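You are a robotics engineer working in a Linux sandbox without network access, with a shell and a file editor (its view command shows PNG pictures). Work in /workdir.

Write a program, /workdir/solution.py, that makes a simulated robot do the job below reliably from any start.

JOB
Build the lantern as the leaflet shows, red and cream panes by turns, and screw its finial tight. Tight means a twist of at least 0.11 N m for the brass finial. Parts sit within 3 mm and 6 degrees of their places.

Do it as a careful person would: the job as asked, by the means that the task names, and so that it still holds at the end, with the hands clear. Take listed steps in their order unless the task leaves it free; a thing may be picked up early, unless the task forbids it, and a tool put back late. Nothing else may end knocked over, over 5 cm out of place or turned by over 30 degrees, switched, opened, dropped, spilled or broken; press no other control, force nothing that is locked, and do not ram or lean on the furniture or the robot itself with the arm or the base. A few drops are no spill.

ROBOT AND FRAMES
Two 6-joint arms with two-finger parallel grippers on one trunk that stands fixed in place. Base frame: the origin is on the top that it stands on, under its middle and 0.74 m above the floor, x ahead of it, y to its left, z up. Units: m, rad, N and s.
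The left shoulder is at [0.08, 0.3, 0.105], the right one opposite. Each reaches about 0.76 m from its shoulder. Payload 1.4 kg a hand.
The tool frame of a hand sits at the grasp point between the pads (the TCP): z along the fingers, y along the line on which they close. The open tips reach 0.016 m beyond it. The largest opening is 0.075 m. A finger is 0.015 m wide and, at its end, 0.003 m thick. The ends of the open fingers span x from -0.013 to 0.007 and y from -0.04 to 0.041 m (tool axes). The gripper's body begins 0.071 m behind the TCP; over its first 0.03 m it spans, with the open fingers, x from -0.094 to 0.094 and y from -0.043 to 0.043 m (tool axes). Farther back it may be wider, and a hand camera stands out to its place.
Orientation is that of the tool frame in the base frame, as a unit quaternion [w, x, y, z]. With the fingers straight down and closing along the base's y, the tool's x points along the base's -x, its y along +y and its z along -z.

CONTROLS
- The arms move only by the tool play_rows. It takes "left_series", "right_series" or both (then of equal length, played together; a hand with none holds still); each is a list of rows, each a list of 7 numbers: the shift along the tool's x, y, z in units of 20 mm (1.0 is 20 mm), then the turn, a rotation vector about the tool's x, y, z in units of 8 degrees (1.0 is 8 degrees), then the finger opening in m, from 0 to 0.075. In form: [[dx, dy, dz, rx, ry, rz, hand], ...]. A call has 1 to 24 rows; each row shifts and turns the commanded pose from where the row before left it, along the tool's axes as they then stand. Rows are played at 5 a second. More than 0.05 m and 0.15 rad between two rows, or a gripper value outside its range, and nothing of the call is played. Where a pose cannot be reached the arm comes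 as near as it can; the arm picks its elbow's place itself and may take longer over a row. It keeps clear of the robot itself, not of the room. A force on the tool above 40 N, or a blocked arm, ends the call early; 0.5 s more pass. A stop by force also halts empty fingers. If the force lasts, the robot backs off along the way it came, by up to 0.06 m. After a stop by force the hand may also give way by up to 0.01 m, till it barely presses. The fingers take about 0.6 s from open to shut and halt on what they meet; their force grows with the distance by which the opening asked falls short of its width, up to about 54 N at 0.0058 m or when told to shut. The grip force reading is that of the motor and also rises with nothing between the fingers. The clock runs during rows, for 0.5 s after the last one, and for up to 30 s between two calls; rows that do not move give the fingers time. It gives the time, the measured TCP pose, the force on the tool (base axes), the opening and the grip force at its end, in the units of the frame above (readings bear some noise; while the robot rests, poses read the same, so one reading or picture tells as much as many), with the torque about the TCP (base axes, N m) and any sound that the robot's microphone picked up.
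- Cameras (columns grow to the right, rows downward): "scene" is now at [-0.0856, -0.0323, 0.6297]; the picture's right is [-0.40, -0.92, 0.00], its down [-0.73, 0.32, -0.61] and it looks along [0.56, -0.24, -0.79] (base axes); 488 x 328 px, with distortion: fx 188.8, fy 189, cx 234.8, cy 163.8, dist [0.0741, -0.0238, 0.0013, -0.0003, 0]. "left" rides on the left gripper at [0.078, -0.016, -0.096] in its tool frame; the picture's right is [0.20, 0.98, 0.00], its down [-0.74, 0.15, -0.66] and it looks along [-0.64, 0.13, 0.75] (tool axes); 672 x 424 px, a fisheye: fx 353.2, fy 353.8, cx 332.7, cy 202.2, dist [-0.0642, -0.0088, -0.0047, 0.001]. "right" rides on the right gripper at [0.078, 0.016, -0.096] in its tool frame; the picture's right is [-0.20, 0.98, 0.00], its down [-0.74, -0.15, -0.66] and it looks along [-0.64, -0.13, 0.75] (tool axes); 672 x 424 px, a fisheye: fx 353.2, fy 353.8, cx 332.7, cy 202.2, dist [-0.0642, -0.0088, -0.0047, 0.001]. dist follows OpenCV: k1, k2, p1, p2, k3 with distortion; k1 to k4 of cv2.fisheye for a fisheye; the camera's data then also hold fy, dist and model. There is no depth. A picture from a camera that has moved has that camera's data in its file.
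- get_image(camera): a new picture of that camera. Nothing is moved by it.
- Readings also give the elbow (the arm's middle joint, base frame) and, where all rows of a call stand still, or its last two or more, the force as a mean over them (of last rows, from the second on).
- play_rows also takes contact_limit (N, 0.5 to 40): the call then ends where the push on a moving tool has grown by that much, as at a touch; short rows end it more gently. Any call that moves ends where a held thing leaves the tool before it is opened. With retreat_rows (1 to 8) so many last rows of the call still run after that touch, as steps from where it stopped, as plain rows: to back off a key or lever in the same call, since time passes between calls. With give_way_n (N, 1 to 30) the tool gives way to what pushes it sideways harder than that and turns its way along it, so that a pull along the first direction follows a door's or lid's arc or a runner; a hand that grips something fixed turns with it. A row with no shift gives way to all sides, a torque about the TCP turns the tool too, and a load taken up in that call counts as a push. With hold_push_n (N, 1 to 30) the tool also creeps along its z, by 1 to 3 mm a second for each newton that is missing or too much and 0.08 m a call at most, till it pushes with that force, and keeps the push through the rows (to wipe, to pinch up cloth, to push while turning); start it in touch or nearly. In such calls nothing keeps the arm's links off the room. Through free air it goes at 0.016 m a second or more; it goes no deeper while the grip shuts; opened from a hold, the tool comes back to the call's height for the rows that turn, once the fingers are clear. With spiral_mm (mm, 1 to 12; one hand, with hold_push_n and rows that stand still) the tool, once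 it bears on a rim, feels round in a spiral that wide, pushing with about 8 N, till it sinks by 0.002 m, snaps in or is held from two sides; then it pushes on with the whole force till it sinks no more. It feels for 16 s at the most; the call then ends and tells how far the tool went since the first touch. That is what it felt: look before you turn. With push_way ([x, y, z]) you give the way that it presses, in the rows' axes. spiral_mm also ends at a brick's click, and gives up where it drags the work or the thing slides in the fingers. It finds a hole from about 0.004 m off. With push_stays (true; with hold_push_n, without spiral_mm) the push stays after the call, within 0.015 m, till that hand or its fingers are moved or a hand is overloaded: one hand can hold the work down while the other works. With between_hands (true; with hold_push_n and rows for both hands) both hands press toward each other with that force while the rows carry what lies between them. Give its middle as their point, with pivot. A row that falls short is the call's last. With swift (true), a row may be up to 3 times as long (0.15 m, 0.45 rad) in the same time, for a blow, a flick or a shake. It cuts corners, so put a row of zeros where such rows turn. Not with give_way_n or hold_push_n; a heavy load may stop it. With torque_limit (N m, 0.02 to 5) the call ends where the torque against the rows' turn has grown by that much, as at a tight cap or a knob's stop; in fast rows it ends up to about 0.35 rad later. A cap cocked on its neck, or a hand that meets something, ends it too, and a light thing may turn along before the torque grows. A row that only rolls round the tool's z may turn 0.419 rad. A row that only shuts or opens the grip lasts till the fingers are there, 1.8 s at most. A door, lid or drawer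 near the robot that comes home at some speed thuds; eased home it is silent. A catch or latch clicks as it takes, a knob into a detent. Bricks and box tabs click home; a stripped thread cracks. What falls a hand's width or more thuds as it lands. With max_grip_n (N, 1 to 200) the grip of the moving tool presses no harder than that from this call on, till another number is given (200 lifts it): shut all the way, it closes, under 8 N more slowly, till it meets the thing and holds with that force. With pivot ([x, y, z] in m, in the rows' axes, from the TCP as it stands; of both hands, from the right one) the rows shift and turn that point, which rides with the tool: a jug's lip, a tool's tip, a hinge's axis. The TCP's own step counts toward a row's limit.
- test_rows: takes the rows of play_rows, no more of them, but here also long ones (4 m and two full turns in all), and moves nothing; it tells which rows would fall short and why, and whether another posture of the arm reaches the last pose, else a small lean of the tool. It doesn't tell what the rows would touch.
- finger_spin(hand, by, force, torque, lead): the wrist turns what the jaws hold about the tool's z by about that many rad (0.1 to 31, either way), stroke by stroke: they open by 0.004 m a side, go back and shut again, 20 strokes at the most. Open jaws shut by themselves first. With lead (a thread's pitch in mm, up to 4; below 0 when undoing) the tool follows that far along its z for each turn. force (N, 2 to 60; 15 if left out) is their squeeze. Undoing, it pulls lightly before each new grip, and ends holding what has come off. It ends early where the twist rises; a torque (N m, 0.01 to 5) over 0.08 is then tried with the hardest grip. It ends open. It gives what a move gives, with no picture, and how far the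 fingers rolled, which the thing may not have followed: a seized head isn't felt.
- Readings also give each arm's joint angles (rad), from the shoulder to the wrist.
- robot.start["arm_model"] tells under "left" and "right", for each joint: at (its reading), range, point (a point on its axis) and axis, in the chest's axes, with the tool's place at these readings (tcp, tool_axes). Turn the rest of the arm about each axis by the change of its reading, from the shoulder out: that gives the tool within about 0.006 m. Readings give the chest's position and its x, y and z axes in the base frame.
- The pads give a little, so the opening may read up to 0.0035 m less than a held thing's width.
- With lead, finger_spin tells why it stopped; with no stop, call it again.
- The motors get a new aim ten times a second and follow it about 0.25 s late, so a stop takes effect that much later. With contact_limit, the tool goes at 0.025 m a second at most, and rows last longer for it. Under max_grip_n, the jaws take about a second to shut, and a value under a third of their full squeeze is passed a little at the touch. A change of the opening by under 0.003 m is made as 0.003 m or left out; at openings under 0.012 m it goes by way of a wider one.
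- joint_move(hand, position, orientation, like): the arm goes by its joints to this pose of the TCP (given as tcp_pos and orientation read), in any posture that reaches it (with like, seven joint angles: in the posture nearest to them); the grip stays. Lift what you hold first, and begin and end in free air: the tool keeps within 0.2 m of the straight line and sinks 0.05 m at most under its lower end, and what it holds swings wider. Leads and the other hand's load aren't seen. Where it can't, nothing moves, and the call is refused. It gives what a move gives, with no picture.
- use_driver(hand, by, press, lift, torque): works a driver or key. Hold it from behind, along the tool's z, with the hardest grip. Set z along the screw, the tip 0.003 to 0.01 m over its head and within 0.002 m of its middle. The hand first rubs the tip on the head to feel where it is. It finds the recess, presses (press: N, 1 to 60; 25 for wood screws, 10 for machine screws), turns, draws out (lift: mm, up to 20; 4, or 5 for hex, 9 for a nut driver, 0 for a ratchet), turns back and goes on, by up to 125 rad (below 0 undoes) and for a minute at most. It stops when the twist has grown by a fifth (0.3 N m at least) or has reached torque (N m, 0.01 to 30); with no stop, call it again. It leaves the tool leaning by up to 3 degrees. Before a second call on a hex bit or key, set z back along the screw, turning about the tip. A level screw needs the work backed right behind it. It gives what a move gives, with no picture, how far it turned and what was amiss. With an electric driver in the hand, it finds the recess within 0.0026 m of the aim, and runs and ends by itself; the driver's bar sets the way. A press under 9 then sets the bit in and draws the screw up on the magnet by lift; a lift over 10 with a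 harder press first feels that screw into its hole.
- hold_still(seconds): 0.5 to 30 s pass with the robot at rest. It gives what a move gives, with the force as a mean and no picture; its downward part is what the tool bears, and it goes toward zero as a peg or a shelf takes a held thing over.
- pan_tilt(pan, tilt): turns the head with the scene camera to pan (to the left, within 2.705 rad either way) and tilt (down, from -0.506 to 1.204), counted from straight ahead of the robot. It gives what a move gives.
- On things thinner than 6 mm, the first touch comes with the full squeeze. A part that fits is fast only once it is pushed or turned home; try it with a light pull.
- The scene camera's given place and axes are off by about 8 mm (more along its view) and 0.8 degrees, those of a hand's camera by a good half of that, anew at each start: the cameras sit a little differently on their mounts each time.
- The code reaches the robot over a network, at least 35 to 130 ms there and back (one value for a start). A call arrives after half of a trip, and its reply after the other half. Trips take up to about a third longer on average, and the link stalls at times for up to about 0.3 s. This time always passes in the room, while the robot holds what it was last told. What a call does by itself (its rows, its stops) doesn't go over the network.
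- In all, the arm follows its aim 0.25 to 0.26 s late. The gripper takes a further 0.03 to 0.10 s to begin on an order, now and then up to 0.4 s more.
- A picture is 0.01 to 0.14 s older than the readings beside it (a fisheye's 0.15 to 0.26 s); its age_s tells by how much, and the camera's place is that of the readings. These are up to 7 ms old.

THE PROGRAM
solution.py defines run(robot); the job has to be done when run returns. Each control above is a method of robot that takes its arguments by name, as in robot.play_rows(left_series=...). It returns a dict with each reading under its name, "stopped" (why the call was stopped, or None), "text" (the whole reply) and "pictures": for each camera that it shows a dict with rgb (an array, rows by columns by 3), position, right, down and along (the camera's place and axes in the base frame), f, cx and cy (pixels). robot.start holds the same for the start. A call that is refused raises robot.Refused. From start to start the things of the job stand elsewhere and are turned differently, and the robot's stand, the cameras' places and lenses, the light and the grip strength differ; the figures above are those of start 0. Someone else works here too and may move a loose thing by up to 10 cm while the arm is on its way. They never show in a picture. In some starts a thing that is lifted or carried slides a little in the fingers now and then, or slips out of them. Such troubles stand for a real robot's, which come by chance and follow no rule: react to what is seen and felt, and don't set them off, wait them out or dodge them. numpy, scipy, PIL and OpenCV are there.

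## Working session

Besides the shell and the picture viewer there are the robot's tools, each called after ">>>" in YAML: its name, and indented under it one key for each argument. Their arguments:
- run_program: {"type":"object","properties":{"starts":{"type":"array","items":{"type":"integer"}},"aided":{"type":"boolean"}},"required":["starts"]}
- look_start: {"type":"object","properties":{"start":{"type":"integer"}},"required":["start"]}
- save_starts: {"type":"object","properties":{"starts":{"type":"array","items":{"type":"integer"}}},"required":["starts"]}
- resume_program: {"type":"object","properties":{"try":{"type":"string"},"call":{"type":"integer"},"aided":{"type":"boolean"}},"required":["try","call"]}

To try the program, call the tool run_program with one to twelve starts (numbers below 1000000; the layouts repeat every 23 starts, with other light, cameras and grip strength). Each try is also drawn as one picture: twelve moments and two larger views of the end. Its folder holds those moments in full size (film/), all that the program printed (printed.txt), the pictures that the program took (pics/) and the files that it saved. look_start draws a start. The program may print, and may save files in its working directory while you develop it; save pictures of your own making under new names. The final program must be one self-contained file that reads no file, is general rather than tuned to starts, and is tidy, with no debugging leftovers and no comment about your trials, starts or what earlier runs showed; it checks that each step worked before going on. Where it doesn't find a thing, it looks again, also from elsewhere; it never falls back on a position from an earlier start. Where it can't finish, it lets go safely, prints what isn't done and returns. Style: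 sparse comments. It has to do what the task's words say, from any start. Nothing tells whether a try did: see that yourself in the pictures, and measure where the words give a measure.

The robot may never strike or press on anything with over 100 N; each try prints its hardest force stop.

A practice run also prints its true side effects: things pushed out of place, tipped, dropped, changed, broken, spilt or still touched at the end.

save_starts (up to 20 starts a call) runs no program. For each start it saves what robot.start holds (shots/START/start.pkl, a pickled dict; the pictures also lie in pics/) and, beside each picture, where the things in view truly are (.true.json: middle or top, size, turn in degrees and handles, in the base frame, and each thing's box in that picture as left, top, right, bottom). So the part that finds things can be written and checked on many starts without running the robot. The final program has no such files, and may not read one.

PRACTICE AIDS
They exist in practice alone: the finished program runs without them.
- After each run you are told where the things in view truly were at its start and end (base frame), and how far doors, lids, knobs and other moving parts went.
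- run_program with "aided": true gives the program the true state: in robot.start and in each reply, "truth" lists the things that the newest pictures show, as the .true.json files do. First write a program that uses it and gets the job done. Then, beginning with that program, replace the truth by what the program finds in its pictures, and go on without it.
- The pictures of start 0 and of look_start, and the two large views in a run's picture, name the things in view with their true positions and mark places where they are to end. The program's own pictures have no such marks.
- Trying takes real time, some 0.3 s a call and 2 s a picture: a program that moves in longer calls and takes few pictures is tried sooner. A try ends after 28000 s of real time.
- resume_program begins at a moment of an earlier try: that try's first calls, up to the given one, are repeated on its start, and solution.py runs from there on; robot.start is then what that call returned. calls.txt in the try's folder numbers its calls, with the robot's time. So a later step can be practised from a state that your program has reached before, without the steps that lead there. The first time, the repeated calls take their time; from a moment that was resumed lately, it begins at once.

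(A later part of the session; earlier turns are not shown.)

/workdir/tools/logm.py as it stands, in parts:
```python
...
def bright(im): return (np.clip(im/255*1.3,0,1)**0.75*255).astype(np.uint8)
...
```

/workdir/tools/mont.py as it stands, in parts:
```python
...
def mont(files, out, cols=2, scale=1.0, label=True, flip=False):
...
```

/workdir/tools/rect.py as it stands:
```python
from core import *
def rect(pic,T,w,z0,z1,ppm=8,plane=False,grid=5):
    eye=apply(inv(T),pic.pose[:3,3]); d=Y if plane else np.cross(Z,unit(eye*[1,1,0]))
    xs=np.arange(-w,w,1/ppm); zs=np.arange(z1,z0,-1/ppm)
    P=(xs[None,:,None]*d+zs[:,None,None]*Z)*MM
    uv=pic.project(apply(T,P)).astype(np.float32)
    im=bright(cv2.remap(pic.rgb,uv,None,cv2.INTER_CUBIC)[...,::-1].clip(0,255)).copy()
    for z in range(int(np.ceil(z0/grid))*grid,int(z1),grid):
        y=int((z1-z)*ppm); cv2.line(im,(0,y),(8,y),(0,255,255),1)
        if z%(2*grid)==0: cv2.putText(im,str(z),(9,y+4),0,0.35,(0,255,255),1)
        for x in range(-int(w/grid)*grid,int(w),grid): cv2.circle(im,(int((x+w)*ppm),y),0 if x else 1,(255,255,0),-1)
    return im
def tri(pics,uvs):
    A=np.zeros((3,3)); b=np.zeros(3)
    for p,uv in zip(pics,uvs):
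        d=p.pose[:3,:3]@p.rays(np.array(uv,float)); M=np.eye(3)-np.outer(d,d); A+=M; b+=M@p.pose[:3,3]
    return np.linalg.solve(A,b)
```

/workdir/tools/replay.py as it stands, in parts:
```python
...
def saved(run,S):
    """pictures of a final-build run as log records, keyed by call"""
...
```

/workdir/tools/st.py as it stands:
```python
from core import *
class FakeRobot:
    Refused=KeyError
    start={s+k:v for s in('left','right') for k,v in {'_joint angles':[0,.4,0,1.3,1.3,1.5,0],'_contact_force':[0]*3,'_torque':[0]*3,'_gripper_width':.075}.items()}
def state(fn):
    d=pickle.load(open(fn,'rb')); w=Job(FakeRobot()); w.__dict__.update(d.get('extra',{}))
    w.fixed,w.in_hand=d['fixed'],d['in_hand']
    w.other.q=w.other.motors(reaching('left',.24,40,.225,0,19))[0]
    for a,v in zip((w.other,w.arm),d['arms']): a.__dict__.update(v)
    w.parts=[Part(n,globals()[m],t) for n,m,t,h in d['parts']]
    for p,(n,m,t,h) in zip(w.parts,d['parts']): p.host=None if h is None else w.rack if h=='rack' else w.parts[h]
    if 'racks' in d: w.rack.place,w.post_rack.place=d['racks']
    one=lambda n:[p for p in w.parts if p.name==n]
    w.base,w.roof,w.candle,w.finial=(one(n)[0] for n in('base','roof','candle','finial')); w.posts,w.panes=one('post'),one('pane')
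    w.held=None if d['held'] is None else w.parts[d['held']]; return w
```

```bash
cd /workdir; sed -n 2400,2806p solution.py
```

```text
        self.open_to(OPEN)
        self.travel(reaching("right", 0.25, bearing_from("right", self.base.pose[:3, 3]) / DEG - 55, 0.2, 0, 15))
        with self.left_hand() as arm:
            ways = ways_to_pinch(Room(arm, self.solids(*self.built()), None, OPEN), roof)
            if not ways:
                raise Trouble("the left hand can't get at the lantern")
            *way, pinch = ways[choice % len(ways)][1]
            arm.grip(OPEN)
            pics, seen = [arm.picture(18)], []
            for tool in way:
                self.travel(tool)
                pic = arm.picture(10)
                f = hunt(pic, self.lantern(), self.base.pose, pic.pose, UNKNOWN_ARM / (3 if seen else 1))
                if f.seen < 120 or f.match < 0.36:
                    raise Lost(self.base)
                pics, seen = pics + [pic], seen + [(pic, f)]
                place, = calibrate(arm, [seen], camera_on_hand("left", pics))
                arm.origin = level(self.base.pose) @ inv(place) @ arm.origin
        return pinch

    def hand_over(self, pane, target):
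        """Takes a pane by its edges and gives it to the left hand, to take it again by its faces; false if it can't."""
        reach, holds = self.reach(pane, HANDING), self.reach(pane).holds_at(target)
        picks = sorted(reach.holds_at(self.resting(pane)), key=lambda p: p[0])
        if not picks or self.left_holds is not None:
            return False
        count = next(self.hand_overs)
        self.learn_left_arm(shifted(self.base.pose, Z * ROOF_Z), count)
        self.withdraw_left()
        for _, g in picks[:6]:
            plan = meeting(self.arm, self.other, self.things(pane), g, holds, np.random.default_rng(count))
            if plan is not None:
                pane.leave(pane.place @ reach.turn(self.resting(pane), g)[1], pane.host)
                self.take(pane, g, EDGEWISE)
                self.pass_to_left(*plan)
                return True
        return False

    def pass_to_left(self, t, tool):
        pane, right = self.held, self.arm
        self.travel(t @ inv(self.in_hand))
        self.look(None)
        right.sync()
        right.settle(t @ inv(self.in_hand), 0.6 * DEG)
        pane.leave(right.tool @ self.in_hand)
        with self.left_hand() as left:
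            self.open_to(SIDE_OPENING)
            self.travel(backed(tool, 0.07))
            left.sync()
            left.slide(tool, step=0.004, pace=0.2, rest=0)
            left.settle(tool, 0.6 * DEG)
            if not 0.002 < left.grip(0, max_grip_n=40, rest=6) < 0.008:
                left.grip(SIDE_OPENING)
                raise Trouble("the left hand gets no hold of the pane")
        self.left_holds, self.held, right.load = pane, None, 0.0
        right.grip(EDGEWISE.opening)
        pics = [right.picture()]
        right.slide(backed(right.tool, 0.035), step=0.004, pace=0.2)
        match, t = refine(pics + [right.picture()], pane.model, pane.pose, self.solids(pane))
        if match < 0.4:
            raise Lost(pane)
        pane.leave(t)

    def restand(self, part, target):
        """Puts a part down so that the hand can take it as it needs to, or at least so that it lies more handily."""
        @functools.lru_cache(None)
        def onward(k):
            t = stations[k][1]
            cost = easiest(holds, lambda g: usual.turn(t, g)[0])[0]
            if lean(t) < 1 or cost < np.inf:
                return cost
            return 8 + reaches[-1].turn(t, tip_hold(2 * part.model.middle[2] - 0.012, 56, 0.0))[0]

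        def strain_of(choice):
            reach, g, k = choice
            topples = reach.grasp is EDGEWISE and lean(stations[k][1]) < 1
            cost = np.inf if topples else reach.turn(stations[k][1], g)[0]
            return cost if np.isinf(cost) else cost + onward(k)

        usual, stations = self.reach(part), self.stations(part)
        holds = usual.holds_at(target)
        reaches = [self.reach(part, grasp) for grasp in MAKESHIFTS.get(part.name, ())]
        picks = [(cost, reach, g) for reach in reaches for cost, g in reach.holds_at(self.resting(part))]
        picks.sort(key=lambda p: p[0])
        choice = holds and easiest([(cost + more, (reach, g, k)) for cost, reach, g in picks[:10]
                                    for k, (more, _) in enumerate(stations)], strain_of)[1]
        if not choice:
            raise Trouble(f"the hand can't get at the {part.name}")
        reach, g, k = choice
        part.leave(part.place @ reach.turn(self.resting(part), g)[1], part.host)
        self.take(part, g, reach.grasp)
        self.set_down(stations[k][1] @ reach.turn(stations[k][1], g)[1])

    def fetch(self, part, target):
        """Takes a part so that it can be brought to a target."""
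        for _ in range(2):
            if self.hold_for(part, target) is None and not (part in self.panes and self.hand_over(part, target)):
                self.restand(part, target)
        self.take(part, self.best_hold(part, target), GRASPS[part.name])


class Builder(Hand):
    def handy_place(self):
        """A free place for the base at which one hand reaches all its seats with ease, and the other its roof."""
        def pinch_strain(t):
            ways = ways_to_pinch(left, shifted(t, Z * ROOF_Z))
            return 6 * max(0.0, 0.012 - ways[0][0]) if ways else 0.3

        now, options = level(self.base.pose), []
        room, left = Room(self.arm, self.solids(self.base, self.candle)), Room(self.other, self.fixed, None, OPEN)
        for radius, around in itertools.product(np.arange(0.23, 0.305, 0.01), np.arange(-40, 60, 2) * DEG):
            t = same_turn(flat(*(shoulder("right") + radius * bearing(around))[:2], around), now)
            clear = room.gaps(moved_balls(BASE.balls, t), table=False).min()
            crowding = (3 * max(0.0, 0.03 - clear) + 0.3 * max(0.0, 0.055 - clear)
                        + max(0.0, 0.22 - length(gap(t, self.roof.pose)[:2])))
            options.append((abs(radius - 0.27) + 0.1 * length(gap(now, t)[:3]) + crowding, t))
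        return easiest(options, pinch_strain)[1]

    def draw_base_near(self):
        target = self.handy_place()
        d = gap(level(self.base.pose), target)
        if self.held is None and (length(d[:3]) > 0.015 or abs(d[5]) > 6 * DEG):
            g = self.hold_for(self.base, target)
            if g is not None:
                self.take(self.base, g, GRASPS["base"])
        if self.held is self.base:
            self.set_down(target)
            self.see(self.base, ON_TABLE)

    def install(self, part, seat):
        target = self.base.pose @ seat
        if part is self.roof and self.held is None:
            g = self.best_hold(part, target)
            self.open_to(OPEN)
            self.travel(shifted(target @ self.reach(part).turn(target, g)[1] @ g, Z * 0.016))
            self.see_lantern(self.arm.picture())
        if self.held is None:
            self.fetch(part, target)
        self.put(seat, self.base)

    def next_of(self, parts, seat):
        """One that can be taken as it stands comes first, since that leaves more room round one that has fallen."""
        loose = [p for p in parts if p.host is not self.base]
        if self.held in loose:
            return self.held
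        if self.held is not None:
            self.put_away()
        handy = (p for p in loose if self.hold_for(p, self.base.pose @ seat) is not None)
        return next(handy, max(loose, key=lambda p: lean(p.pose) > 20 * DEG))

    def near_to_far(self, seats):
        return sorted(seats, key=lambda t: radius_from("right", (self.base.pose @ t)[:3, 3]))

    def fill(self, parts, seats):
        """Puts those of some like parts that are still loose into the seats that are still empty."""
        for seat in seats:
            if not any(p.host is self.base and length(gap(p.place, seat)[:3]) < 0.01 for p in parts):
                self.install(self.next_of(parts, seat), seat)

    def check_posts(self, pics):
        """Posts that have been knocked count as loose again; true if all still stand."""
        for post in self.posts:
            t = knocked(pics, post.pose, self.solids(post)) if post.host is self.base else None
            if t is not None:
                match, fitted = refine(pics, POST, t, self.solids(post))
                post.leave(fitted if match > 0.45 else t)
                post.astray = match <= 0.45
        return all(post.host is self.base for post in self.posts)

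    def slants(self):
        """How far each pane leans in its slot, as seen from above the others."""
        angles, votes, pics = np.arange(-5, 5.1, 0.25) * DEG, {pane: [] for pane in self.panes}, []
        self.open_to(GRASPS["pane"].opening)
        above = [way_out(self.arm, pane.pose @ self.best_hold(pane, pane.pose))[-1] for pane in self.panes]
        for tool in sorted(above, key=lambda t: self.arm.motors(t)[0][5]):
            self.travel(tool)
            pic = self.arm.picture()
            self.see_lantern(pic)
            pics.append(pic)
            for pane in self.panes:
                poses = [pane.pose @ pose(r=rot(Y * a)) for a in angles]
                scores = sweep(pic, pane.model, poses, 1.5, self.solids(pane), tag=SILK)
                if scores.max() > 0.55 and length((tool - pane.pose)[:2, 3]) > 0.03:
                    votes[pane].append(angles[scores.argmax()])
        if not self.check_posts(pics):
            raise Trouble("a post has been knocked")
        for pane in self.panes:
            if not votes[pane]:
                raise Lost(pane)
        return [np.median(votes[pane]) for pane in self.panes]

    def straighten_panes(self):
        for _ in range(8):
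            leaning = [pane for pane, slant in zip(self.panes, self.slants()) if abs(slant) > 1.4 * DEG]
            if not leaning:
                return
            for pane in leaning:
                self.approach(pane, self.best_hold(pane, pane.pose), GRASPS["pane"])
                self.arm.grip(0, max_grip_n=10, rest=8)
                self.held = pane
                self.let_go(pane.place, self.base)

    def check_roof(self):
        self.see_roof(self.arm.picture())
        if self.roof.place[2, 3] > ROOF_Z + 0.0028 or lean(self.roof.place) > 1.6 * DEG:
            self.roof.leave(self.roof.pose)
            raise Trouble("the roof doesn't sit flat")

    def build_frame(self):
        if self.roof.host is None and self.held is None and self.roof.pose[2, 3] > 0.1:
            self.fetch(self.roof, self.roof.pose)
            self.put_away()
        if self.held is not None and self.grasp is not GRASPS[self.held.name]:
            self.put_away()
        self.fill([self.candle], [pose(Z * FLOOR)])
        if not any(p.host is self.base for p in self.posts) and self.held in (None, self.base):
            self.draw_base_near()
        self.fill(self.posts, self.near_to_far(map(socket_place, range(6)))[::-1])
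        for model, slots in ((RED, (0, 2, 4)), (CREAM, (1, 3, 5))):
            self.fill([p for p in self.panes if p.model is model], self.near_to_far(map(slot_place, slots)))
        if self.roof.host is None:
            if self.held is None:
                self.straighten_panes()
            self.fill([self.roof], [pose(Z * ROOF_Z)])
            self.check_roof()


# ---------------------------------------------------------------- the finial

TURNING = hold(0.02, 44, 0.005)
THREAD, TIGHT = 0.0065, 0.21


class Fitter(Builder):
    def __init__(self, robot):
        super().__init__(robot)
        self.tight, self.pinches_tried = False, itertools.count()

    def steady_roof(self):
        """The frame sways, so the left hand holds the roof by its eave while the finial is turned."""
        pinch = self.learn_left_arm(self.roof.pose, next(self.pinches_tried))
        with self.left_hand() as arm:
            self.open_to(0.024)
            arm.sync()
            for back in (0.02, 0.0, -0.003):
                arm.slide(backed(pinch, back), step=0.004, pace=0.15, rest=0)
                arm.settle(backed(pinch, back))
                arm.play([], rest=2)
                f = fit(arm.picture(), self.lantern(), self.base.pose, NEARBY, WIDE)
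                arm.origin = self.base.pose @ inv(f.pose) @ arm.origin
                if back > 0:
                    continue
                if 0.002 < arm.grip(0, max_grip_n=50, rest=6) < 0.008:
                    self.left_holds = self.roof
                    return
                arm.grip(0.024)
        raise Trouble("the left hand gets no hold of the roof")

    def see_finial(self):
        """How far the finial stands above the hub."""
        pic = self.arm.picture()
        self.see_roof(pic)
        f = fit(pic, FINIAL, self.finial.pose, np.r_[0.5 * MM, 0.5 * MM, 2 * MM, [0.3 * DEG] * 3], WIDE)
        if f.match > 0.35:
            self.finial.leave(pose(Z * max(HUB_TOP, (inv(self.roof.pose) @ f.pose)[2, 3])), self.roof)
        return self.finial.place[2, 3] - HUB_TOP

    def round_finial(self, yaw):
        p = apply(self.base.pose, Z * (ROOF_Z + 0.001 + self.finial.place[2, 3]))
        return flat(p[0], p[1], bearing_from("right", p) + yaw * DEG, p[2]) @ TURNING

    def swing_to(self, yaw, **options):
        now = wrap(heading(self.arm.tool[:3, 2]) - heading(self.round_finial(0)[:3, 2])) / DEG
        yaws = np.linspace(now, yaw, 2 + int(abs(yaw - now) / 4.5))[1:]
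        return self.arm.follow([self.arm.motors(self.round_finial(y))[0] for y in yaws], rest=0, **options)

    def stroke(self, start, end, pace):
        """Turns the finial by one swing of the wrist; true where the twist stops it."""
        arm = self.arm
        self.swing_to(start)
        arm.steer(ORIGIN, self.round_finial(start)[:3, 3], [MM, 1.5 * MM, 1.5 * MM])
        held = abs(arm.grip(0, max_grip_n=28, rest=5) - 2 * FINIAL_R) < 0.004
        halted = held and not self.swing_to(end, pace=pace, torque_limit=TIGHT)
        stopped = halted and "torque" in (arm.reply["stopped"] or "")
        arm.relax()
        arm.grip(0.042, rest=3)
        if not held:
            raise Lost(self.finial)
        return stopped

    def screw_finial(self):
        self.open_to(0.042)
        self.travel(self.round_finial(30))
        stops = 0
        for n in range(48):
            if stops or n % 4 == 0:
                self.arm.sync()
                left = self.see_finial()
            if stops and left > 0.001:
                self.stroke(-40, 52, 0.5)
                stops = 0
            stops = stops + 1 if self.stroke(54, -42, 1.0 if left > 0.0018 else 0.5) else 0
            if stops == 2:
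                self.tight = True
                return self.lift_hand()
        raise Trouble("the finial doesn't come tight")

    def fit_finial(self):
        seat = pose(Z * (HUB_TOP + THREAD))
        if self.left_holds is None:
            self.steady_roof()
        if self.finial.host is None:
            if self.held is None:
                self.fetch(self.finial, self.roof.pose @ seat)
            self.put(seat, self.roof)
        self.screw_finial()


# ---------------------------------------------------------------- the whole job

class Job(Fitter):
    def __init__(self, robot):
        super().__init__(robot)
        self.mishaps = (Trouble, robot.Refused, ValueError, LookupError)
        self.surveyed = False

    def regain(self):
        """After a mishap, lifts the hand and looks where the loose parts are now."""
        self.arm.sync()
        with contextlib.suppress(Lost):
            self.check_grip()
        self.lift_hand()
        if self.left_holds is None:
            self.withdraw_left()
        if not self.surveyed:
            return
        if self.held is None:
            self.open_to(OPEN)
        table = TableMap(self.look_round())
        self.check_grip()
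        if self.held is not self.base:
            self.locate(self.base, table)
            if self.roof.host is None:
                self.check_posts(table.pics)
        for part in self.parts:
            in_rack = part.name == "post" and lean(part.pose) < 20 * DEG
            if part not in (self.held, self.base) and (part.astray or part.host is None and not in_rack):
                self.locate(part, table)

    def work(self):
        """Takes the job up wherever it stands."""
        if not self.surveyed:
            self.survey()
            self.surveyed = True
        self.build_frame()
        self.fit_finial()

    def persevere(self, patience=6):
        """Works on through setbacks, until so many have come in a row with nothing gained."""
        most, setbacks = -1, 0
        while setbacks < patience:
            try:
                if setbacks:
                    self.regain()
                else:
                    self.rise()
                return self.work()
            except self.mishaps as mishap:
                print(f"Setback: {mishap}.")
                setbacks = 1 if len(self.built()) > most else setbacks + 1
                most = max(most, len(self.built()))

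    def stand_down(self):
        """Puts down what is still held, and takes both hands away."""
        with contextlib.suppress(*self.mishaps):
            self.check_grip()
            if self.held is not None:
                self.put_away()
        with contextlib.suppress(*self.mishaps):
            if self.held is not None:
                self.arm.lower(ORIGIN, 0.02)
                self.let_go(self.arm.tool @ self.in_hand)
        with contextlib.suppress(*self.mishaps):
            if self.left_holds in self.panes:
                self.other.lower(ORIGIN, 0.03)
            self.withdraw_left()
        with contextlib.suppress(*self.mishaps):
            if self.surveyed:
                aside = bearing_from("right", self.base.pose[:3, 3]) / DEG - 60
                self.travel(reaching("right", 0.22, aside, 0.22, 0, 19))

    def report(self):
        loose = collections.Counter(p.name for p in self.parts if p.host in (None, self.rack) and p is not self.base)
        if self.tight:
            print("The lantern is built and its finial is tight.")
        elif self.surveyed:
            print("Not done:", *(f"{count} x {name} not fitted," for name, count in loose.items()), "finial not tight.")
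        else:
            print("Not done: the parts were not all found, so nothing is built.")


def run(robot):
    job = Job(robot)
    job.persevere()
    job.stand_down()
    job.report()
```

>>> run_program:
  starts: [82,90,98,104,89,71]

```text
start 82: the program ran to its end; ended at 1730 s after 992 calls; force stops 0; side effects: none; picture: runs/060_start82/film.png
truly, at the start (base frame, m): lantern base middle [0.28, -0.308, 0.016], turned 154.0 degrees; electric candle middle [0.103, -0.437, 0.033], turned 161.0 degrees; lantern post middle [0.207, -0.031, 0.075], turned -90.0 degrees; red silk pane middle [0.227, -0.482, 0.069], turned -90.0 degrees; lantern post middle [0.207, -0.077, 0.075], turned -90.0 degrees; cream silk pane middle [0.362, -0.482, 0.069], turned -90.0 degrees; lantern post middle [0.207, -0.123, 0.075], turned -90.0 degrees; red silk pane middle [0.272, -0.482, 0.069], turned -90.0 degrees; lantern post middle [0.253, -0.031, 0.075], turned -90.0 degrees; cream silk pane middle [0.407, -0.482, 0.069], turned -90.0 degrees; lantern post middle [0.253, -0.077, 0.075], turned -90.0 degrees; red silk pane middle [0.317, -0.482, 0.069], turned -90.0 degrees; lantern post middle [0.253, -0.123, 0.075], turned -90.0 degrees; cream silk pane middle [0.452, -0.482, 0.069], turned -90.0 degrees; lantern roof middle [0.411, -0.078, 0.034], turned -91.0 degrees; brass finial middle [0.28, -0.563, 0.012], turned -117.0 degrees
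truly, at the end (base frame, m): lantern base middle [0.336, -0.303, 0.016], turned -180.0 degrees; electric candle middle [0.336, -0.302, 0.051], turned -70.0 degrees; lantern post middle [0.3, -0.24, 0.092], turned -135.0 degrees; red silk pane middle [0.282, -0.333, 0.084], turned -60.0 degrees; lantern post middle [0.372, -0.24, 0.092], turned -151.0 degrees; cream silk pane middle [0.282, -0.272, 0.084], turned 60.0 degrees; red silk pane middle [0.335, -0.24, 0.084], turned 0.0 degrees; lantern post middle [0.264, -0.303, 0.092], turned -151.0 degrees; cream silk pane middle [0.336, -0.365, 0.084], turned 0.0 degrees; lantern post middle [0.3, -0.365, 0.092], turned -134.0 degrees; red silk pane middle [0.39, -0.333, 0.084], turned 61.0 degrees; lantern post middle [0.372, -0.365, 0.092], turned -133.0 degrees; lantern roof middle [0.336, -0.303, 0.187], turned -120.0 degrees; brass finial middle [0.336, -0.303, 0.232], turned -158.0 degrees; model leg middle [0.319, 0.248, 0.033], turned -90.0 degrees; model leg middle [0.271, 0.248, 0.033], turned -90.0 degrees
The lantern is built and its finial is tight.

start 90: the simulator could not run this start; take another

start 98: the simulator could not run this start; take another

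start 104: the program ran to its end; ended at 1791 s after 1127 calls; force stops 0; side effects: none; picture: runs/060_start104/film.png
truly, at the start (base frame, m): lantern base middle [0.342, -0.203, 0.016], turned -179.0 degrees; electric candle middle [0.163, -0.489, 0.033], turned 123.0 degrees; lantern post middle [0.207, 0.069, 0.075], turned -90.0 degrees; red silk pane middle [0.227, -0.382, 0.069], turned -90.0 degrees; lantern post middle [0.207, 0.023, 0.075], turned -90.0 degrees; cream silk pane middle [0.362, -0.382, 0.069], turned -90.0 degrees; lantern post middle [0.207, -0.023, 0.075], turned -90.0 degrees; red silk pane middle [0.272, -0.382, 0.069], turned -90.0 degrees; lantern post middle [0.253, 0.069, 0.075], turned -90.0 degrees; cream silk pane middle [0.407, -0.382, 0.069], turned -90.0 degrees; lantern post middle [0.253, 0.023, 0.075], turned -90.0 degrees; red silk pane middle [0.317, -0.382, 0.069], turned -90.0 degrees; lantern post middle [0.253, -0.023, 0.075], turned -90.0 degrees; cream silk pane middle [0.452, -0.382, 0.069], turned -90.0 degrees; lantern roof middle [0.384, 0.029, 0.034], turned -97.0 degrees; brass finial middle [0.391, -0.525, 0.012], turned -42.0 degrees
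truly, at the end (base frame, m): lantern base middle [0.319, -0.198, 0.016], turned -158.0 degrees; electric candle middle [0.319, -0.198, 0.051], turned -123.0 degrees; lantern post middle [0.309, -0.269, 0.092], turned -157.0 degrees; red silk pane middle [0.279, -0.25, 0.084], turned -38.0 degrees; lantern post middle [0.375, -0.242, 0.092], turned -141.0 degrees; cream silk pane middle [0.257, -0.189, 0.084], turned 82.0 degrees; lantern post middle [0.386, -0.171, 0.092], turned -140.0 degrees; red silk pane middle [0.296, -0.14, 0.084], turned 22.0 degrees; lantern post middle [0.252, -0.225, 0.092], turned -133.0 degrees; cream silk pane middle [0.342, -0.256, 0.084], turned 22.0 degrees; lantern post middle [0.262, -0.153, 0.092], turned -126.0 degrees; red silk pane middle [0.38, -0.207, 0.084], turned 82.0 degrees; lantern post middle [0.329, -0.126, 0.092], turned -128.0 degrees; cream silk pane middle [0.355, -0.151, 0.084], turned -38.0 degrees; lantern roof middle [0.318, -0.198, 0.187], turned -99.0 degrees; brass finial middle [0.318, -0.198, 0.232], turned -172.0 degrees
The lantern is built and its finial is tight.

start 89: the program ran to its end; ended at 1209 s after 710 calls; force stops 0; side effects: none; picture: runs/060_start89/film.png
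truly, at the start (base frame, m): lantern base middle [0.383, -0.218, 0.016], turned 20.0 degrees; electric candle middle [0.189, -0.24, 0.033], turned 39.0 degrees; lantern post middle [0.207, 0.069, 0.075], turned -90.0 degrees; red silk pane middle [0.227, -0.382, 0.069], turned -90.0 degrees; lantern post middle [0.207, 0.023, 0.075], turned -90.0 degrees; cream silk pane middle [0.362, -0.382, 0.069], turned -90.0 degrees; lantern post middle [0.207, -0.023, 0.075], turned -90.0 degrees; red silk pane middle [0.272, -0.382, 0.069], turned -90.0 degrees; lantern post middle [0.253, 0.069, 0.075], turned -90.0 degrees; cream silk pane middle [0.407, -0.382, 0.069], turned -90.0 degrees; lantern post middle [0.253, 0.023, 0.075], turned -90.0 degrees; red silk pane middle [0.317, -0.382, 0.069], turned -90.0 degrees; lantern post middle [0.253, -0.023, 0.075], turned -90.0 degrees; cream silk pane middle [0.452, -0.382, 0.069], turned -90.0 degrees; lantern roof middle [0.403, 0.019, 0.034], turned -80.0 degrees; model leg middle [0.367, 0.348, 0.033], turned -90.0 degrees
truly, at the end (base frame, m): lantern base middle [0.32, -0.2, 0.016], turned 22.0 degrees; electric candle middle [0.32, -0.2, 0.051], turned 73.0 degrees; lantern post middle [0.31, -0.271, 0.092], turned -148.0 degrees; red silk pane middle [0.185, -0.18, 0.012], turned 79.0 degrees; lantern post middle [0.376, -0.245, 0.092], turned -165.0 degrees; cream silk pane middle [0.28, -0.248, 0.084], turned -39.0 degrees; lantern post middle [0.527, -0.069, 0.007], turned -4.0 degrees; red silk pane middle [0.341, -0.255, 0.084], turned 22.0 degrees; lantern post middle [0.253, -0.226, 0.092], turned -113.0 degrees; cream silk pane middle [0.295, -0.139, 0.084], turned 22.0 degrees; lantern post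 middle [0.263, -0.155, 0.092], turned -125.0 degrees; red silk pane middle [0.361, -0.148, 0.084], turned -38.0 degrees; lantern post middle [0.331, -0.129, 0.092], turned -124.0 degrees; cream silk pane middle [0.381, -0.21, 0.084], turned 82.0 degrees; lantern roof middle [0.403, 0.019, 0.034], turned -80.0 degrees; brass finial middle [0.402, -0.465, 0.012], turned -80.0 degrees
Setback: a post has been knocked.
Setback: the post is not where it was.
Setback: the post is not where it was.
Setback: the post is not where it was.
Setback: the post is not where it was.
Setback: the post is not where it was.
Not done: 1 x roof not fitted, 1 x finial not fitted, 1 x post not fitted, finial not tight.

start 71: the program ran to its end; ended at 1855 s after 1071 calls; force stops 0; side effects: none; picture: runs/060_start71/film.png
truly, at the start (base frame, m): lantern base middle [0.409, -0.203, 0.016], turned 83.0 degrees; electric candle middle [0.261, -0.203, 0.033], turned -155.0 degrees; lantern post middle [0.207, 0.069, 0.075], turned -90.0 degrees; red silk pane middle [0.227, -0.382, 0.069], turned -90.0 degrees; lantern post middle [0.207, 0.023, 0.075], turned -90.0 degrees; cream silk pane middle [0.362, -0.382, 0.069], turned -90.0 degrees; lantern post middle [0.207, -0.023, 0.075], turned -90.0 degrees; red silk pane middle [0.272, -0.382, 0.069], turned -90.0 degrees; lantern post middle [0.253, 0.069, 0.075], turned -90.0 degrees; cream silk pane middle [0.407, -0.382, 0.069], turned -90.0 degrees; lantern post middle [0.253, 0.023, 0.075], turned -90.0 degrees; red silk pane middle [0.317, -0.382, 0.069], turned -90.0 degrees; lantern post middle [0.253, -0.023, 0.075], turned -90.0 degrees; cream silk pane middle [0.452, -0.382, 0.069],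 turned -90.0 degrees; lantern roof middle [0.399, 0.027, 0.034], turned -99.0 degrees; model leg middle [0.367, 0.348, 0.033], turned -90.0 degrees
truly, at the end (base frame, m): lantern base middle [0.294, -0.201, 0.016], turned 84.0 degrees; electric candle middle [0.294, -0.201, 0.051], turned -176.0 degrees; lantern post middle [0.236, -0.158, 0.092], turned -141.0 degrees; red silk pane middle [0.232, -0.194, 0.084], turned 84.0 degrees; lantern post middle [0.302, -0.129, 0.092], turned -111.0 degrees; cream silk pane middle [0.257, -0.251, 0.084], turned -37.0 degrees; red silk pane middle [0.318, -0.258, 0.084], turned 24.0 degrees; lantern post middle [0.228, -0.23, 0.092], turned -127.0 degrees; cream silk pane middle [0.268, -0.144, 0.084], turned 24.0 degrees; lantern post middle [0.286, -0.272, 0.092], turned -141.0 degrees; red silk pane middle [0.331, -0.151, 0.084], turned -36.0 degrees; lantern post middle [0.352, -0.243, 0.092], turned -140.0 degrees; cream silk pane middle [0.356, -0.207, 0.084], turned 83.0 degrees; lantern roof middle [0.293, -0.201, 0.187], turned -97.0 degrees; brass finial middle [0.293, -0.201, 0.232], turned -134.0 degrees; model leg middle [0.319, 0.348, 0.033], turned -90.0 degrees
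The lantern is built and its finial is tight.
```

```bash
cd /workdir; ls runs/060_start89 | head -20; ls runs/060_start89/pics | wc -l; cat runs/060_start89/printed.txt | tail -20; head -5 runs/060_start89/calls.txt; cat /tmp/t14.py
```

```text
calls.txt
film
film.png
pics
printed.txt
solution.py
338
Setback: a post has been knocked.
Setback: the post is not where it was.
Setback: the post is not where it was.
Setback: the post is not where it was.
Setback: the post is not where it was.
Setback: the post is not where it was.
Not done: 1 x roof not fitted, 1 x finial not fitted, 1 x post not fitted, finial not tight.
1 0.8 s joint_move
2 2.5 s play_rows
3 4.5 s play_rows
4 5.3 s joint_move
5 9.5 s play_rows
import sys; sys.path.insert(0,'/workdir/tools')
from replay import *
def sheet(run,S,a,b,out,cols=5,scale=.42):
    P=saved(run,S); ims=[]
    for k,d in P.items():
        if a<=k<=b:
            im=np.ascontiguousarray(cv2.resize(bright(d['rgb'][...,::-1])[::-1,::-1],None,fx=scale,fy=scale,interpolation=cv2.INTER_AREA)); cv2.putText(im,str(k),(3,14),0,.5,(0,255,255),1); ims.append(im)
    mont(ims,out,cols,1)
if __name__=='__main__':
    sheet(*map(int,sys.argv[1:5]),sys.argv[5],*([int(sys.argv[6]),float(sys.argv[7])] if len(sys.argv)>6 else []))
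```

View /workdir/runs/060_start89/film.png

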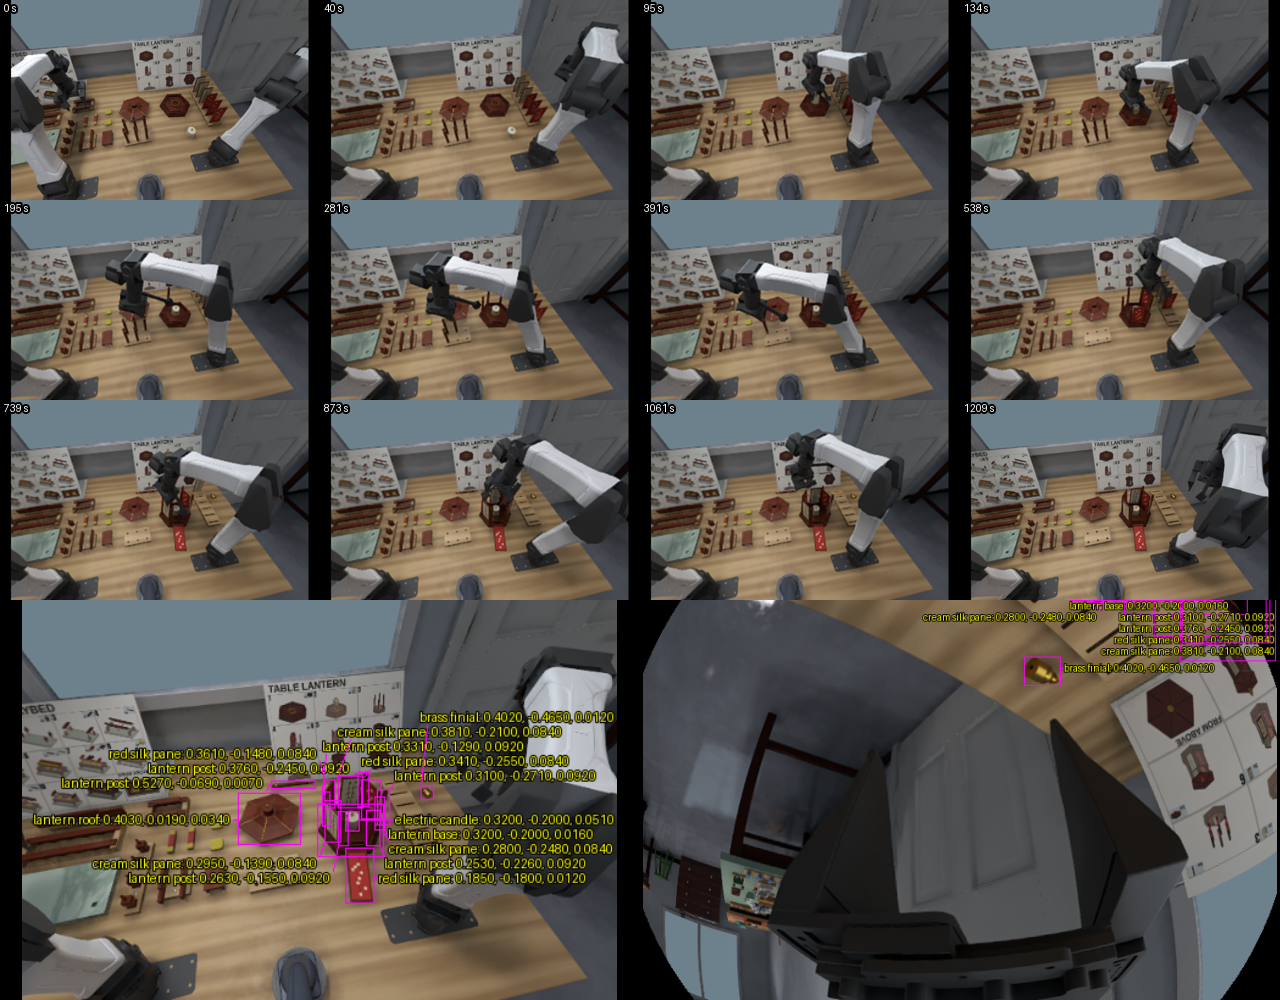

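>>> save_starts:
  starts: [89]

```text
shots/89: start.pkl, pics/000_scene.true.json, pics/000_right.true.json, pics/000_left.true.json
```

```bash
cd /workdir; cat tools/replay.py; ls runs/060_start89/pics | tr '\n' ' ' | cut -c1-3000; echo; ls runs/060_start89/film; sed -n 1,710p runs/060_start89/calls.txt | awk '$4=="get_image"{printf "%s(%s) ", $1, $2}'
```

```text
from st import *
import json,os
def saved(run,S):
    """pictures of a final-build run as log records, keyed by call"""
    st=pickle.load(open(f'/workdir/shots/{S}/start.pkl','rb')); out={}
    def cam(d):
        u,_,v=np.linalg.svd(np.array([d['right'],d['down'],d['along']],float).T); return pose(d['position'],u@v)
    M={}
    for side in('left','right'):
        M[side]=inv(forward(side,np.array(st[side+'_joint angles'])[[0,1,3,4,5,6]]))@cam(st['pictures'][side])
    for f in glob.glob(f'/workdir/runs/{run:03d}_start{S}/pics/*.json'):
        n,side=os.path.basename(f)[:-5].split('_')
        if side not in M: continue
        d=json.load(open(f)); d['rgb']=cv2.imread(f[:-5]+'.png')[...,::-1]; d['cam']=side
        d['q']=inverse(side,cam(d)@inv(M[side]))[0]; d['g']=.075; d['slack']=np.zeros(6); d['call']=int(n)
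        if int(n): out[int(n)]=d
    ks=sorted(out)
    for a,b in zip(ks,ks[1:]):
        if out[a]['cam']==out[b]['cam']: out[b]['slack']=np.clip(-(out[b]['q']-out[a]['q'])/(.15*DEG),-1,1)
    return {k:out[k] for k in ks}
def surveyed(P,n1=13,n2=5):
    w=Job(FakeRobot()); w.other.q=w.other.motors(reaching('left',.24,40,.225,0,19))[0]; L=list(P.values())
    w.look_round=lambda:[picof(w.arm,d,18) for d in L[:n1]]
    w.pictures_of=lambda *a,**k:[picof(w.arm,d,4) for d in L[n1:n1+n2]]
    w.arm.q=L[n1-1]['q']; w.survey(); w.surveyed=True; return w
000_left.json 000_left.png 000_right.json 000_right.png 000_scene.json 000_scene.png 010_right.json 010_right.png 012_right.json 012_right.png 015_right.json 015_right.png 017_right.json 017_right.png 020_right.json 020_right.png 022_right.json 022_right.png 024_right.json 024_right.png 027_right.json 027_right.png 029_right.json 029_right.png 031_right.json 031_right.png 034_right.json 034_right.png 036_right.json 036_right.png 038_right.json 038_right.png 041_right.json 041_right.png 043_right.json 043_right.png 046_right.json 046_right.png 048_right.json 048_right.png 051_right.json 051_right.png 054_right.json 054_right.png 059_right.json 059_right.png 063_right.json 063_right.png 066_right.json 066_right.png 071_right.json 071_right.png 088_right.json 088_right.png 091_right.json 091_right.png 096_right.json 096_right.png 100_right.json 100_right.png 103_right.json 103_right.png 120_right.json 120_right.png 123_right.json 123_right.png 128_right.json 128_right.png 131_right.json 131_right.png 134_right.json 134_right.png 139_right.json 139_right.png 153_right.json 153_right.png 156_right.json 156_right.png 160_right.json 160_right.png 163_right.json 163_right.png 166_right.json 166_right.png 173_right.json 173_right.png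 187_right.json 187_right.png 190_right.json 190_right.png 195_right.json 195_right.png 198_right.json 198_right.png 202_right.json 202_right.png 210_right.json 210_right.png 225_right.json 225_right.png 227_right.json 227_right.png 232_right.json 232_right.png 235_right.json 235_right.png 238_right.json 238_right.png 246_right.json 246_right.png 263_right.json 263_right.png 265_right.json 265_right.png 275_right.json 275_right.png 278_right.json 278_right.png 282_right.json 282_right.png 293_right.json 293_right.png 309_right.json 309_right.png 311_right.json 311_right.png 315_right.json 315_right.png 319_right.json 319_right.png 321_right.json 321_right.png 329_right.json 329_right.png 348_right.json 348_right.png 351_right.json 351_right.png 359_right.json 359_right.png 366_right.json 366_right.png 375_right.json 375_right.png 396_right.json 396_right.png 400_right.json 400_right.png 405_right.json 405_right.png 410_right.json 410_right.png 417_right.json 417_right.png 433_right.json 433_right.png 436_right.json 436_right.png 442_right.json 442_right.png 447_right.json 447_right.png 456_right.json 456_right.png 470_right.json 470_right.png 473_right.json 473_right.png 477_right.json 477_right.png 482_right.json 482_right.png 496_right.json 496_right.png 520_right.json 520_right.png 522_right.json 522_right.png 527_right.json 527_right.png 533_right.json 533_right.png 543_right.json 543_right.png 571_right.json 571_right.png 573_right.json 573_right.png 577_right.json 577_right.png 584_right.json 584_right.png 589_right.json 589_right.png 604_right.json 604_right.png 606_right.json 606_right.png 609_right.json 609_right.png 611_right.json 611_right.png 613_right.json 613_right.png 615_right.json 615_right.png 617_right.json 

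00_0s.png
01_40s.png
02_95s.png
03_134s.png
04_195s.png
05_281s.png
06_391s.png
07_538s.png
08_739s.png
09_873s.png
10_1061s.png
11_1209s.png
8(12.8) 10(15.0) 12(17.3) 14(19.6) 16(23.0) 18(25.3) 20(27.5) 22(33.0) 24(35.3) 26(37.5) 28(40.2) 30(42.4) 32(44.9) 34(55.2) 36(57.6) 38(60.7) 40(63.4) 42(66.5) 44(77.1) 49(81.7) 52(87.4) 54(94.6) 59(98.5) 73(113.8) 75(117.4) 80(122.0) 83(128.1) 85(133.6) 100(149.2) 103(154.9) 107(158.7) 110(163.6) 112(172.2) 117(175.8) 130(190.3) 132(195.1) 136(198.7) 139(203.6) 141(209.9) 148(215.3) 161(229.1) 163(233.4) 168(237.8) 171(242.4) 174(254.0) 182(260.2) 196(275.2) 198(280.2) 202(283.8) 205(288.9) 207(296.2) 215(302.4) 231(319.5) 233(324.4) 242(332.3) 245(337.5) 248(351.0) 259(359.7) 274(375.8) 276(381.8) 280(385.6) 283(390.7) 285(401.3) 293(407.6) 311(427.0) 313(436.1) 321(442.9) 327(467.4) 336(475.6) 356(502.0) 359(511.1) 364(515.6) 369(532.7) 375(538.5) 391(561.8) 393(568.2) 399(573.4) 404(594.9) 412(602.2) 426(624.0) 428(631.6) 432(635.3) 437(648.6) 451(660.7) 474(689.5) 476(695.7) 481(699.9) 486(719.6) 496(728.6) 523(761.0) 525(769.9) 529(773.4) 535(794.0) 540(798.9) 555(821.4) 557(823.6) 559(828.1) 561(833.4) 563(842.1) 565(846.4) 567(851.5) 571(860.4) 573(862.6) 575(865.1) 577(867.5) 579(870.9) 581(873.2) 583(875.9) 586(882.5) 588(884.8) 590(887.1) 592(889.8) 594(892.0) 596(895.2) 601(933.5) 603(935.8) 605(938.1) 607(940.4) 609(943.9) 611(946.7) 613(949.0) 615(954.5) 617(956.8) 619(959.0) 621(961.7) 623(964.0) 625(966.5) 629(1000.8) 631(1003.0) 633(1005.3) 635(1007.6) 637(1011.1) 639(1013.4) 641(1015.7) 643(1021.2) 645(1023.5) 647(1025.7) 649(1028.4) 651(1030.7) 653(1033.9) 657(1068.8) 659(1071.2) 661(1073.5) 663(1075.8) 665(1079.3) 667(1081.6) 669(1083.9) 671(1089.4) 673(1091.6) 675(1093.9) 677(1096.6) 679(1098.9) 681(1102.0) 685(1139.9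) 687(1142.2) 689(1144.5) 691(1146.8) 693(1150.3) 695(1153.1) 697(1155.9) 699(1161.4) 701(1163.7) 703(1165.9) 705(1168.7) 707(1171.0) 709(1174.1) 
```

```bash
cd /workdir; python3 /tmp/t14.py 60 89 348 482 /workdir/view/a.png 5 .45; python3 /tmp/t14.py 60 89 483 620 /workdir/view/b.png 5 .45
```

```text
(no output)
```

View /workdir/view/a.png

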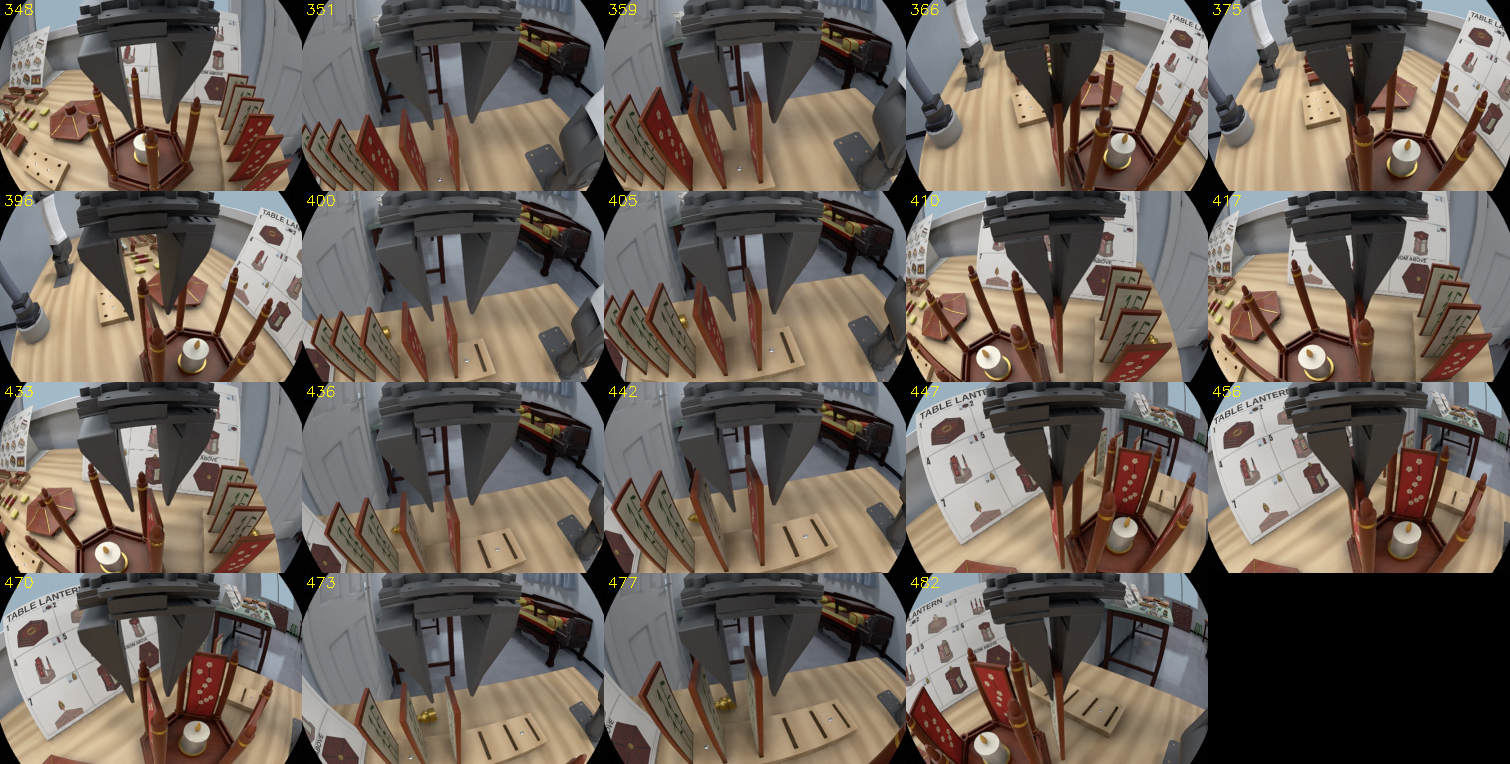

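View /workdir/view/b.png

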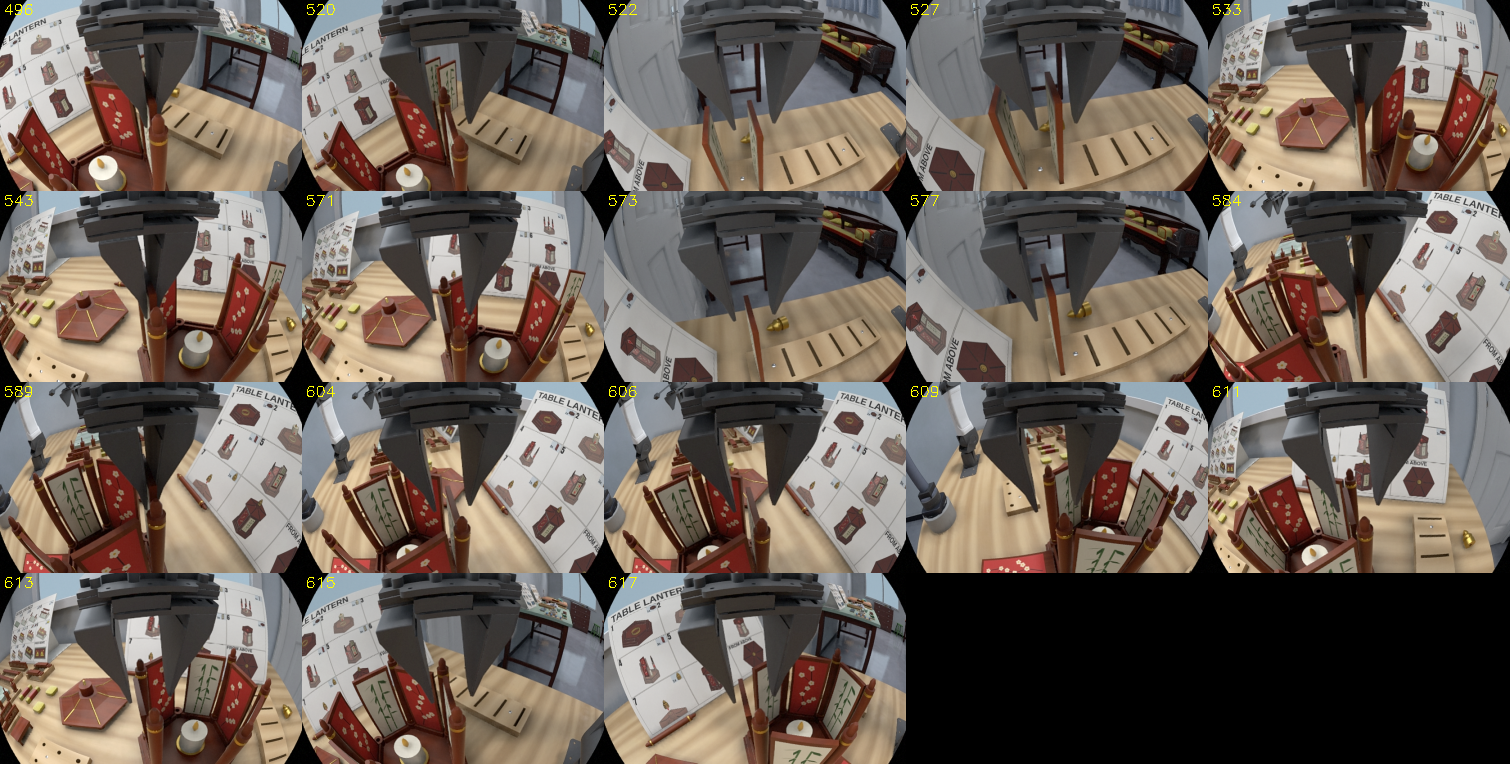

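```bash
cd /workdir; cat > /tmp/t20.py <<'E'
import sys; sys.path.insert(0,'/workdir/tools')
from replay import *
run,S=int(sys.argv[1]),int(sys.argv[2]); ks=list(map(int,sys.argv[4:])); P=saved(run,S); ims=[]
for k in ks:
    im=np.ascontiguousarray(bright(P[k]['rgb'][...,::-1])[::-1,::-1]); cv2.putText(im,str(k),(3,14),0,.5,(0,255,255),1); ims.append(im)
mont(ims,sys.argv[3],2,1)
E
python3 /tmp/t20.py 60 89 view/a.png 366 375 396 410 417 433;  python3 /tmp/t20.py 60 89 view/b.png 447 456 470 482 496 533; sed -n 318,445p runs/060_start89/calls.txt | awk '{printf "%s:%s:%s ", $1,$2,substr($4,1,1)}'
```

```text
318:441.1:p 319:441.9:p 320:442.9:p 321:442.9:g 322:445.0:p 323:447.6:p 324:459.4:p 325:464.7:p 326:467.3:p 327:467.4:g 328:468.3:j 329:470.7:p 330:471.5:p 331:472.2:p 332:473.0:p 333:473.8:p 334:474.6:p 335:475.6:p 336:475.6:g 337:476.5:p 338:477.3:p 339:478.1:p 340:478.8:p 341:479.6:p 342:480.4:p 343:481.2:p 344:482.0:p 345:482.8:p 346:483.6:p 347:486.0:p 348:486.8:p 349:487.5:p 350:488.3:p 351:489.1:p 352:494.6:p 353:498.4:p 354:499.6:p 355:502.0:p 356:502.0:g 357:508.8:p 358:511.0:p 359:511.1:g 360:511.9:j 361:513.7:p 362:514.6:p 363:515.5:p 364:515.6:g 365:517.9:p 366:520.2:p 367:528.5:p 368:532.7:p 369:532.7:g 370:533.7:j 371:535.8:p 372:536.7:p 373:537.5:p 374:538.5:p 375:538.5:g 376:539.5:p 377:540.2:p 378:541.0:p 379:541.8:p 380:542.5:p 381:543.3:p 382:545.9:p 383:546.7:p 384:547.5:p 385:548.2:p 386:549.0:p 387:554.4:p 388:558.2:p 389:559.3:p 390:561.7:p 391:561.8:g 392:568.1:p 393:568.2:g 394:569.0:j 395:570.8:p 396:571.6:p 397:572.3:p 398:573.3:p 399:573.4:g 400:575.8:p 401:578.4:p 402:590.0:p 403:594.8:p 404:594.9:g 405:595.8:j 406:598.0:p 407:598.8:p 408:599.6:p 409:600.4:p 410:601.2:p 411:602.2:p 412:602.2:g 413:603.2:p 414:604.0:p 415:604.8:p 416:607.4:p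 417:608.2:p 418:608.9:p 419:609.7:p 420:610.5:p 421:611.3:p 422:616.8:p 423:620.6:p 424:621.8:p 425:624.0:p 426:624.0:g 427:631.6:p 428:631.6:g 429:632.5:j 430:634.3:p 431:635.2:p 432:635.3:g 433:637.5:p 434:639.9:p 435:647.3:p 436:648.5:p 437:648.6:g 438:649.5:j 439:651.9:p 440:652.6:p 441:653.4:p 442:654.2:p 443:655.0:p 444:655.8:p 445:656.5:p 
```

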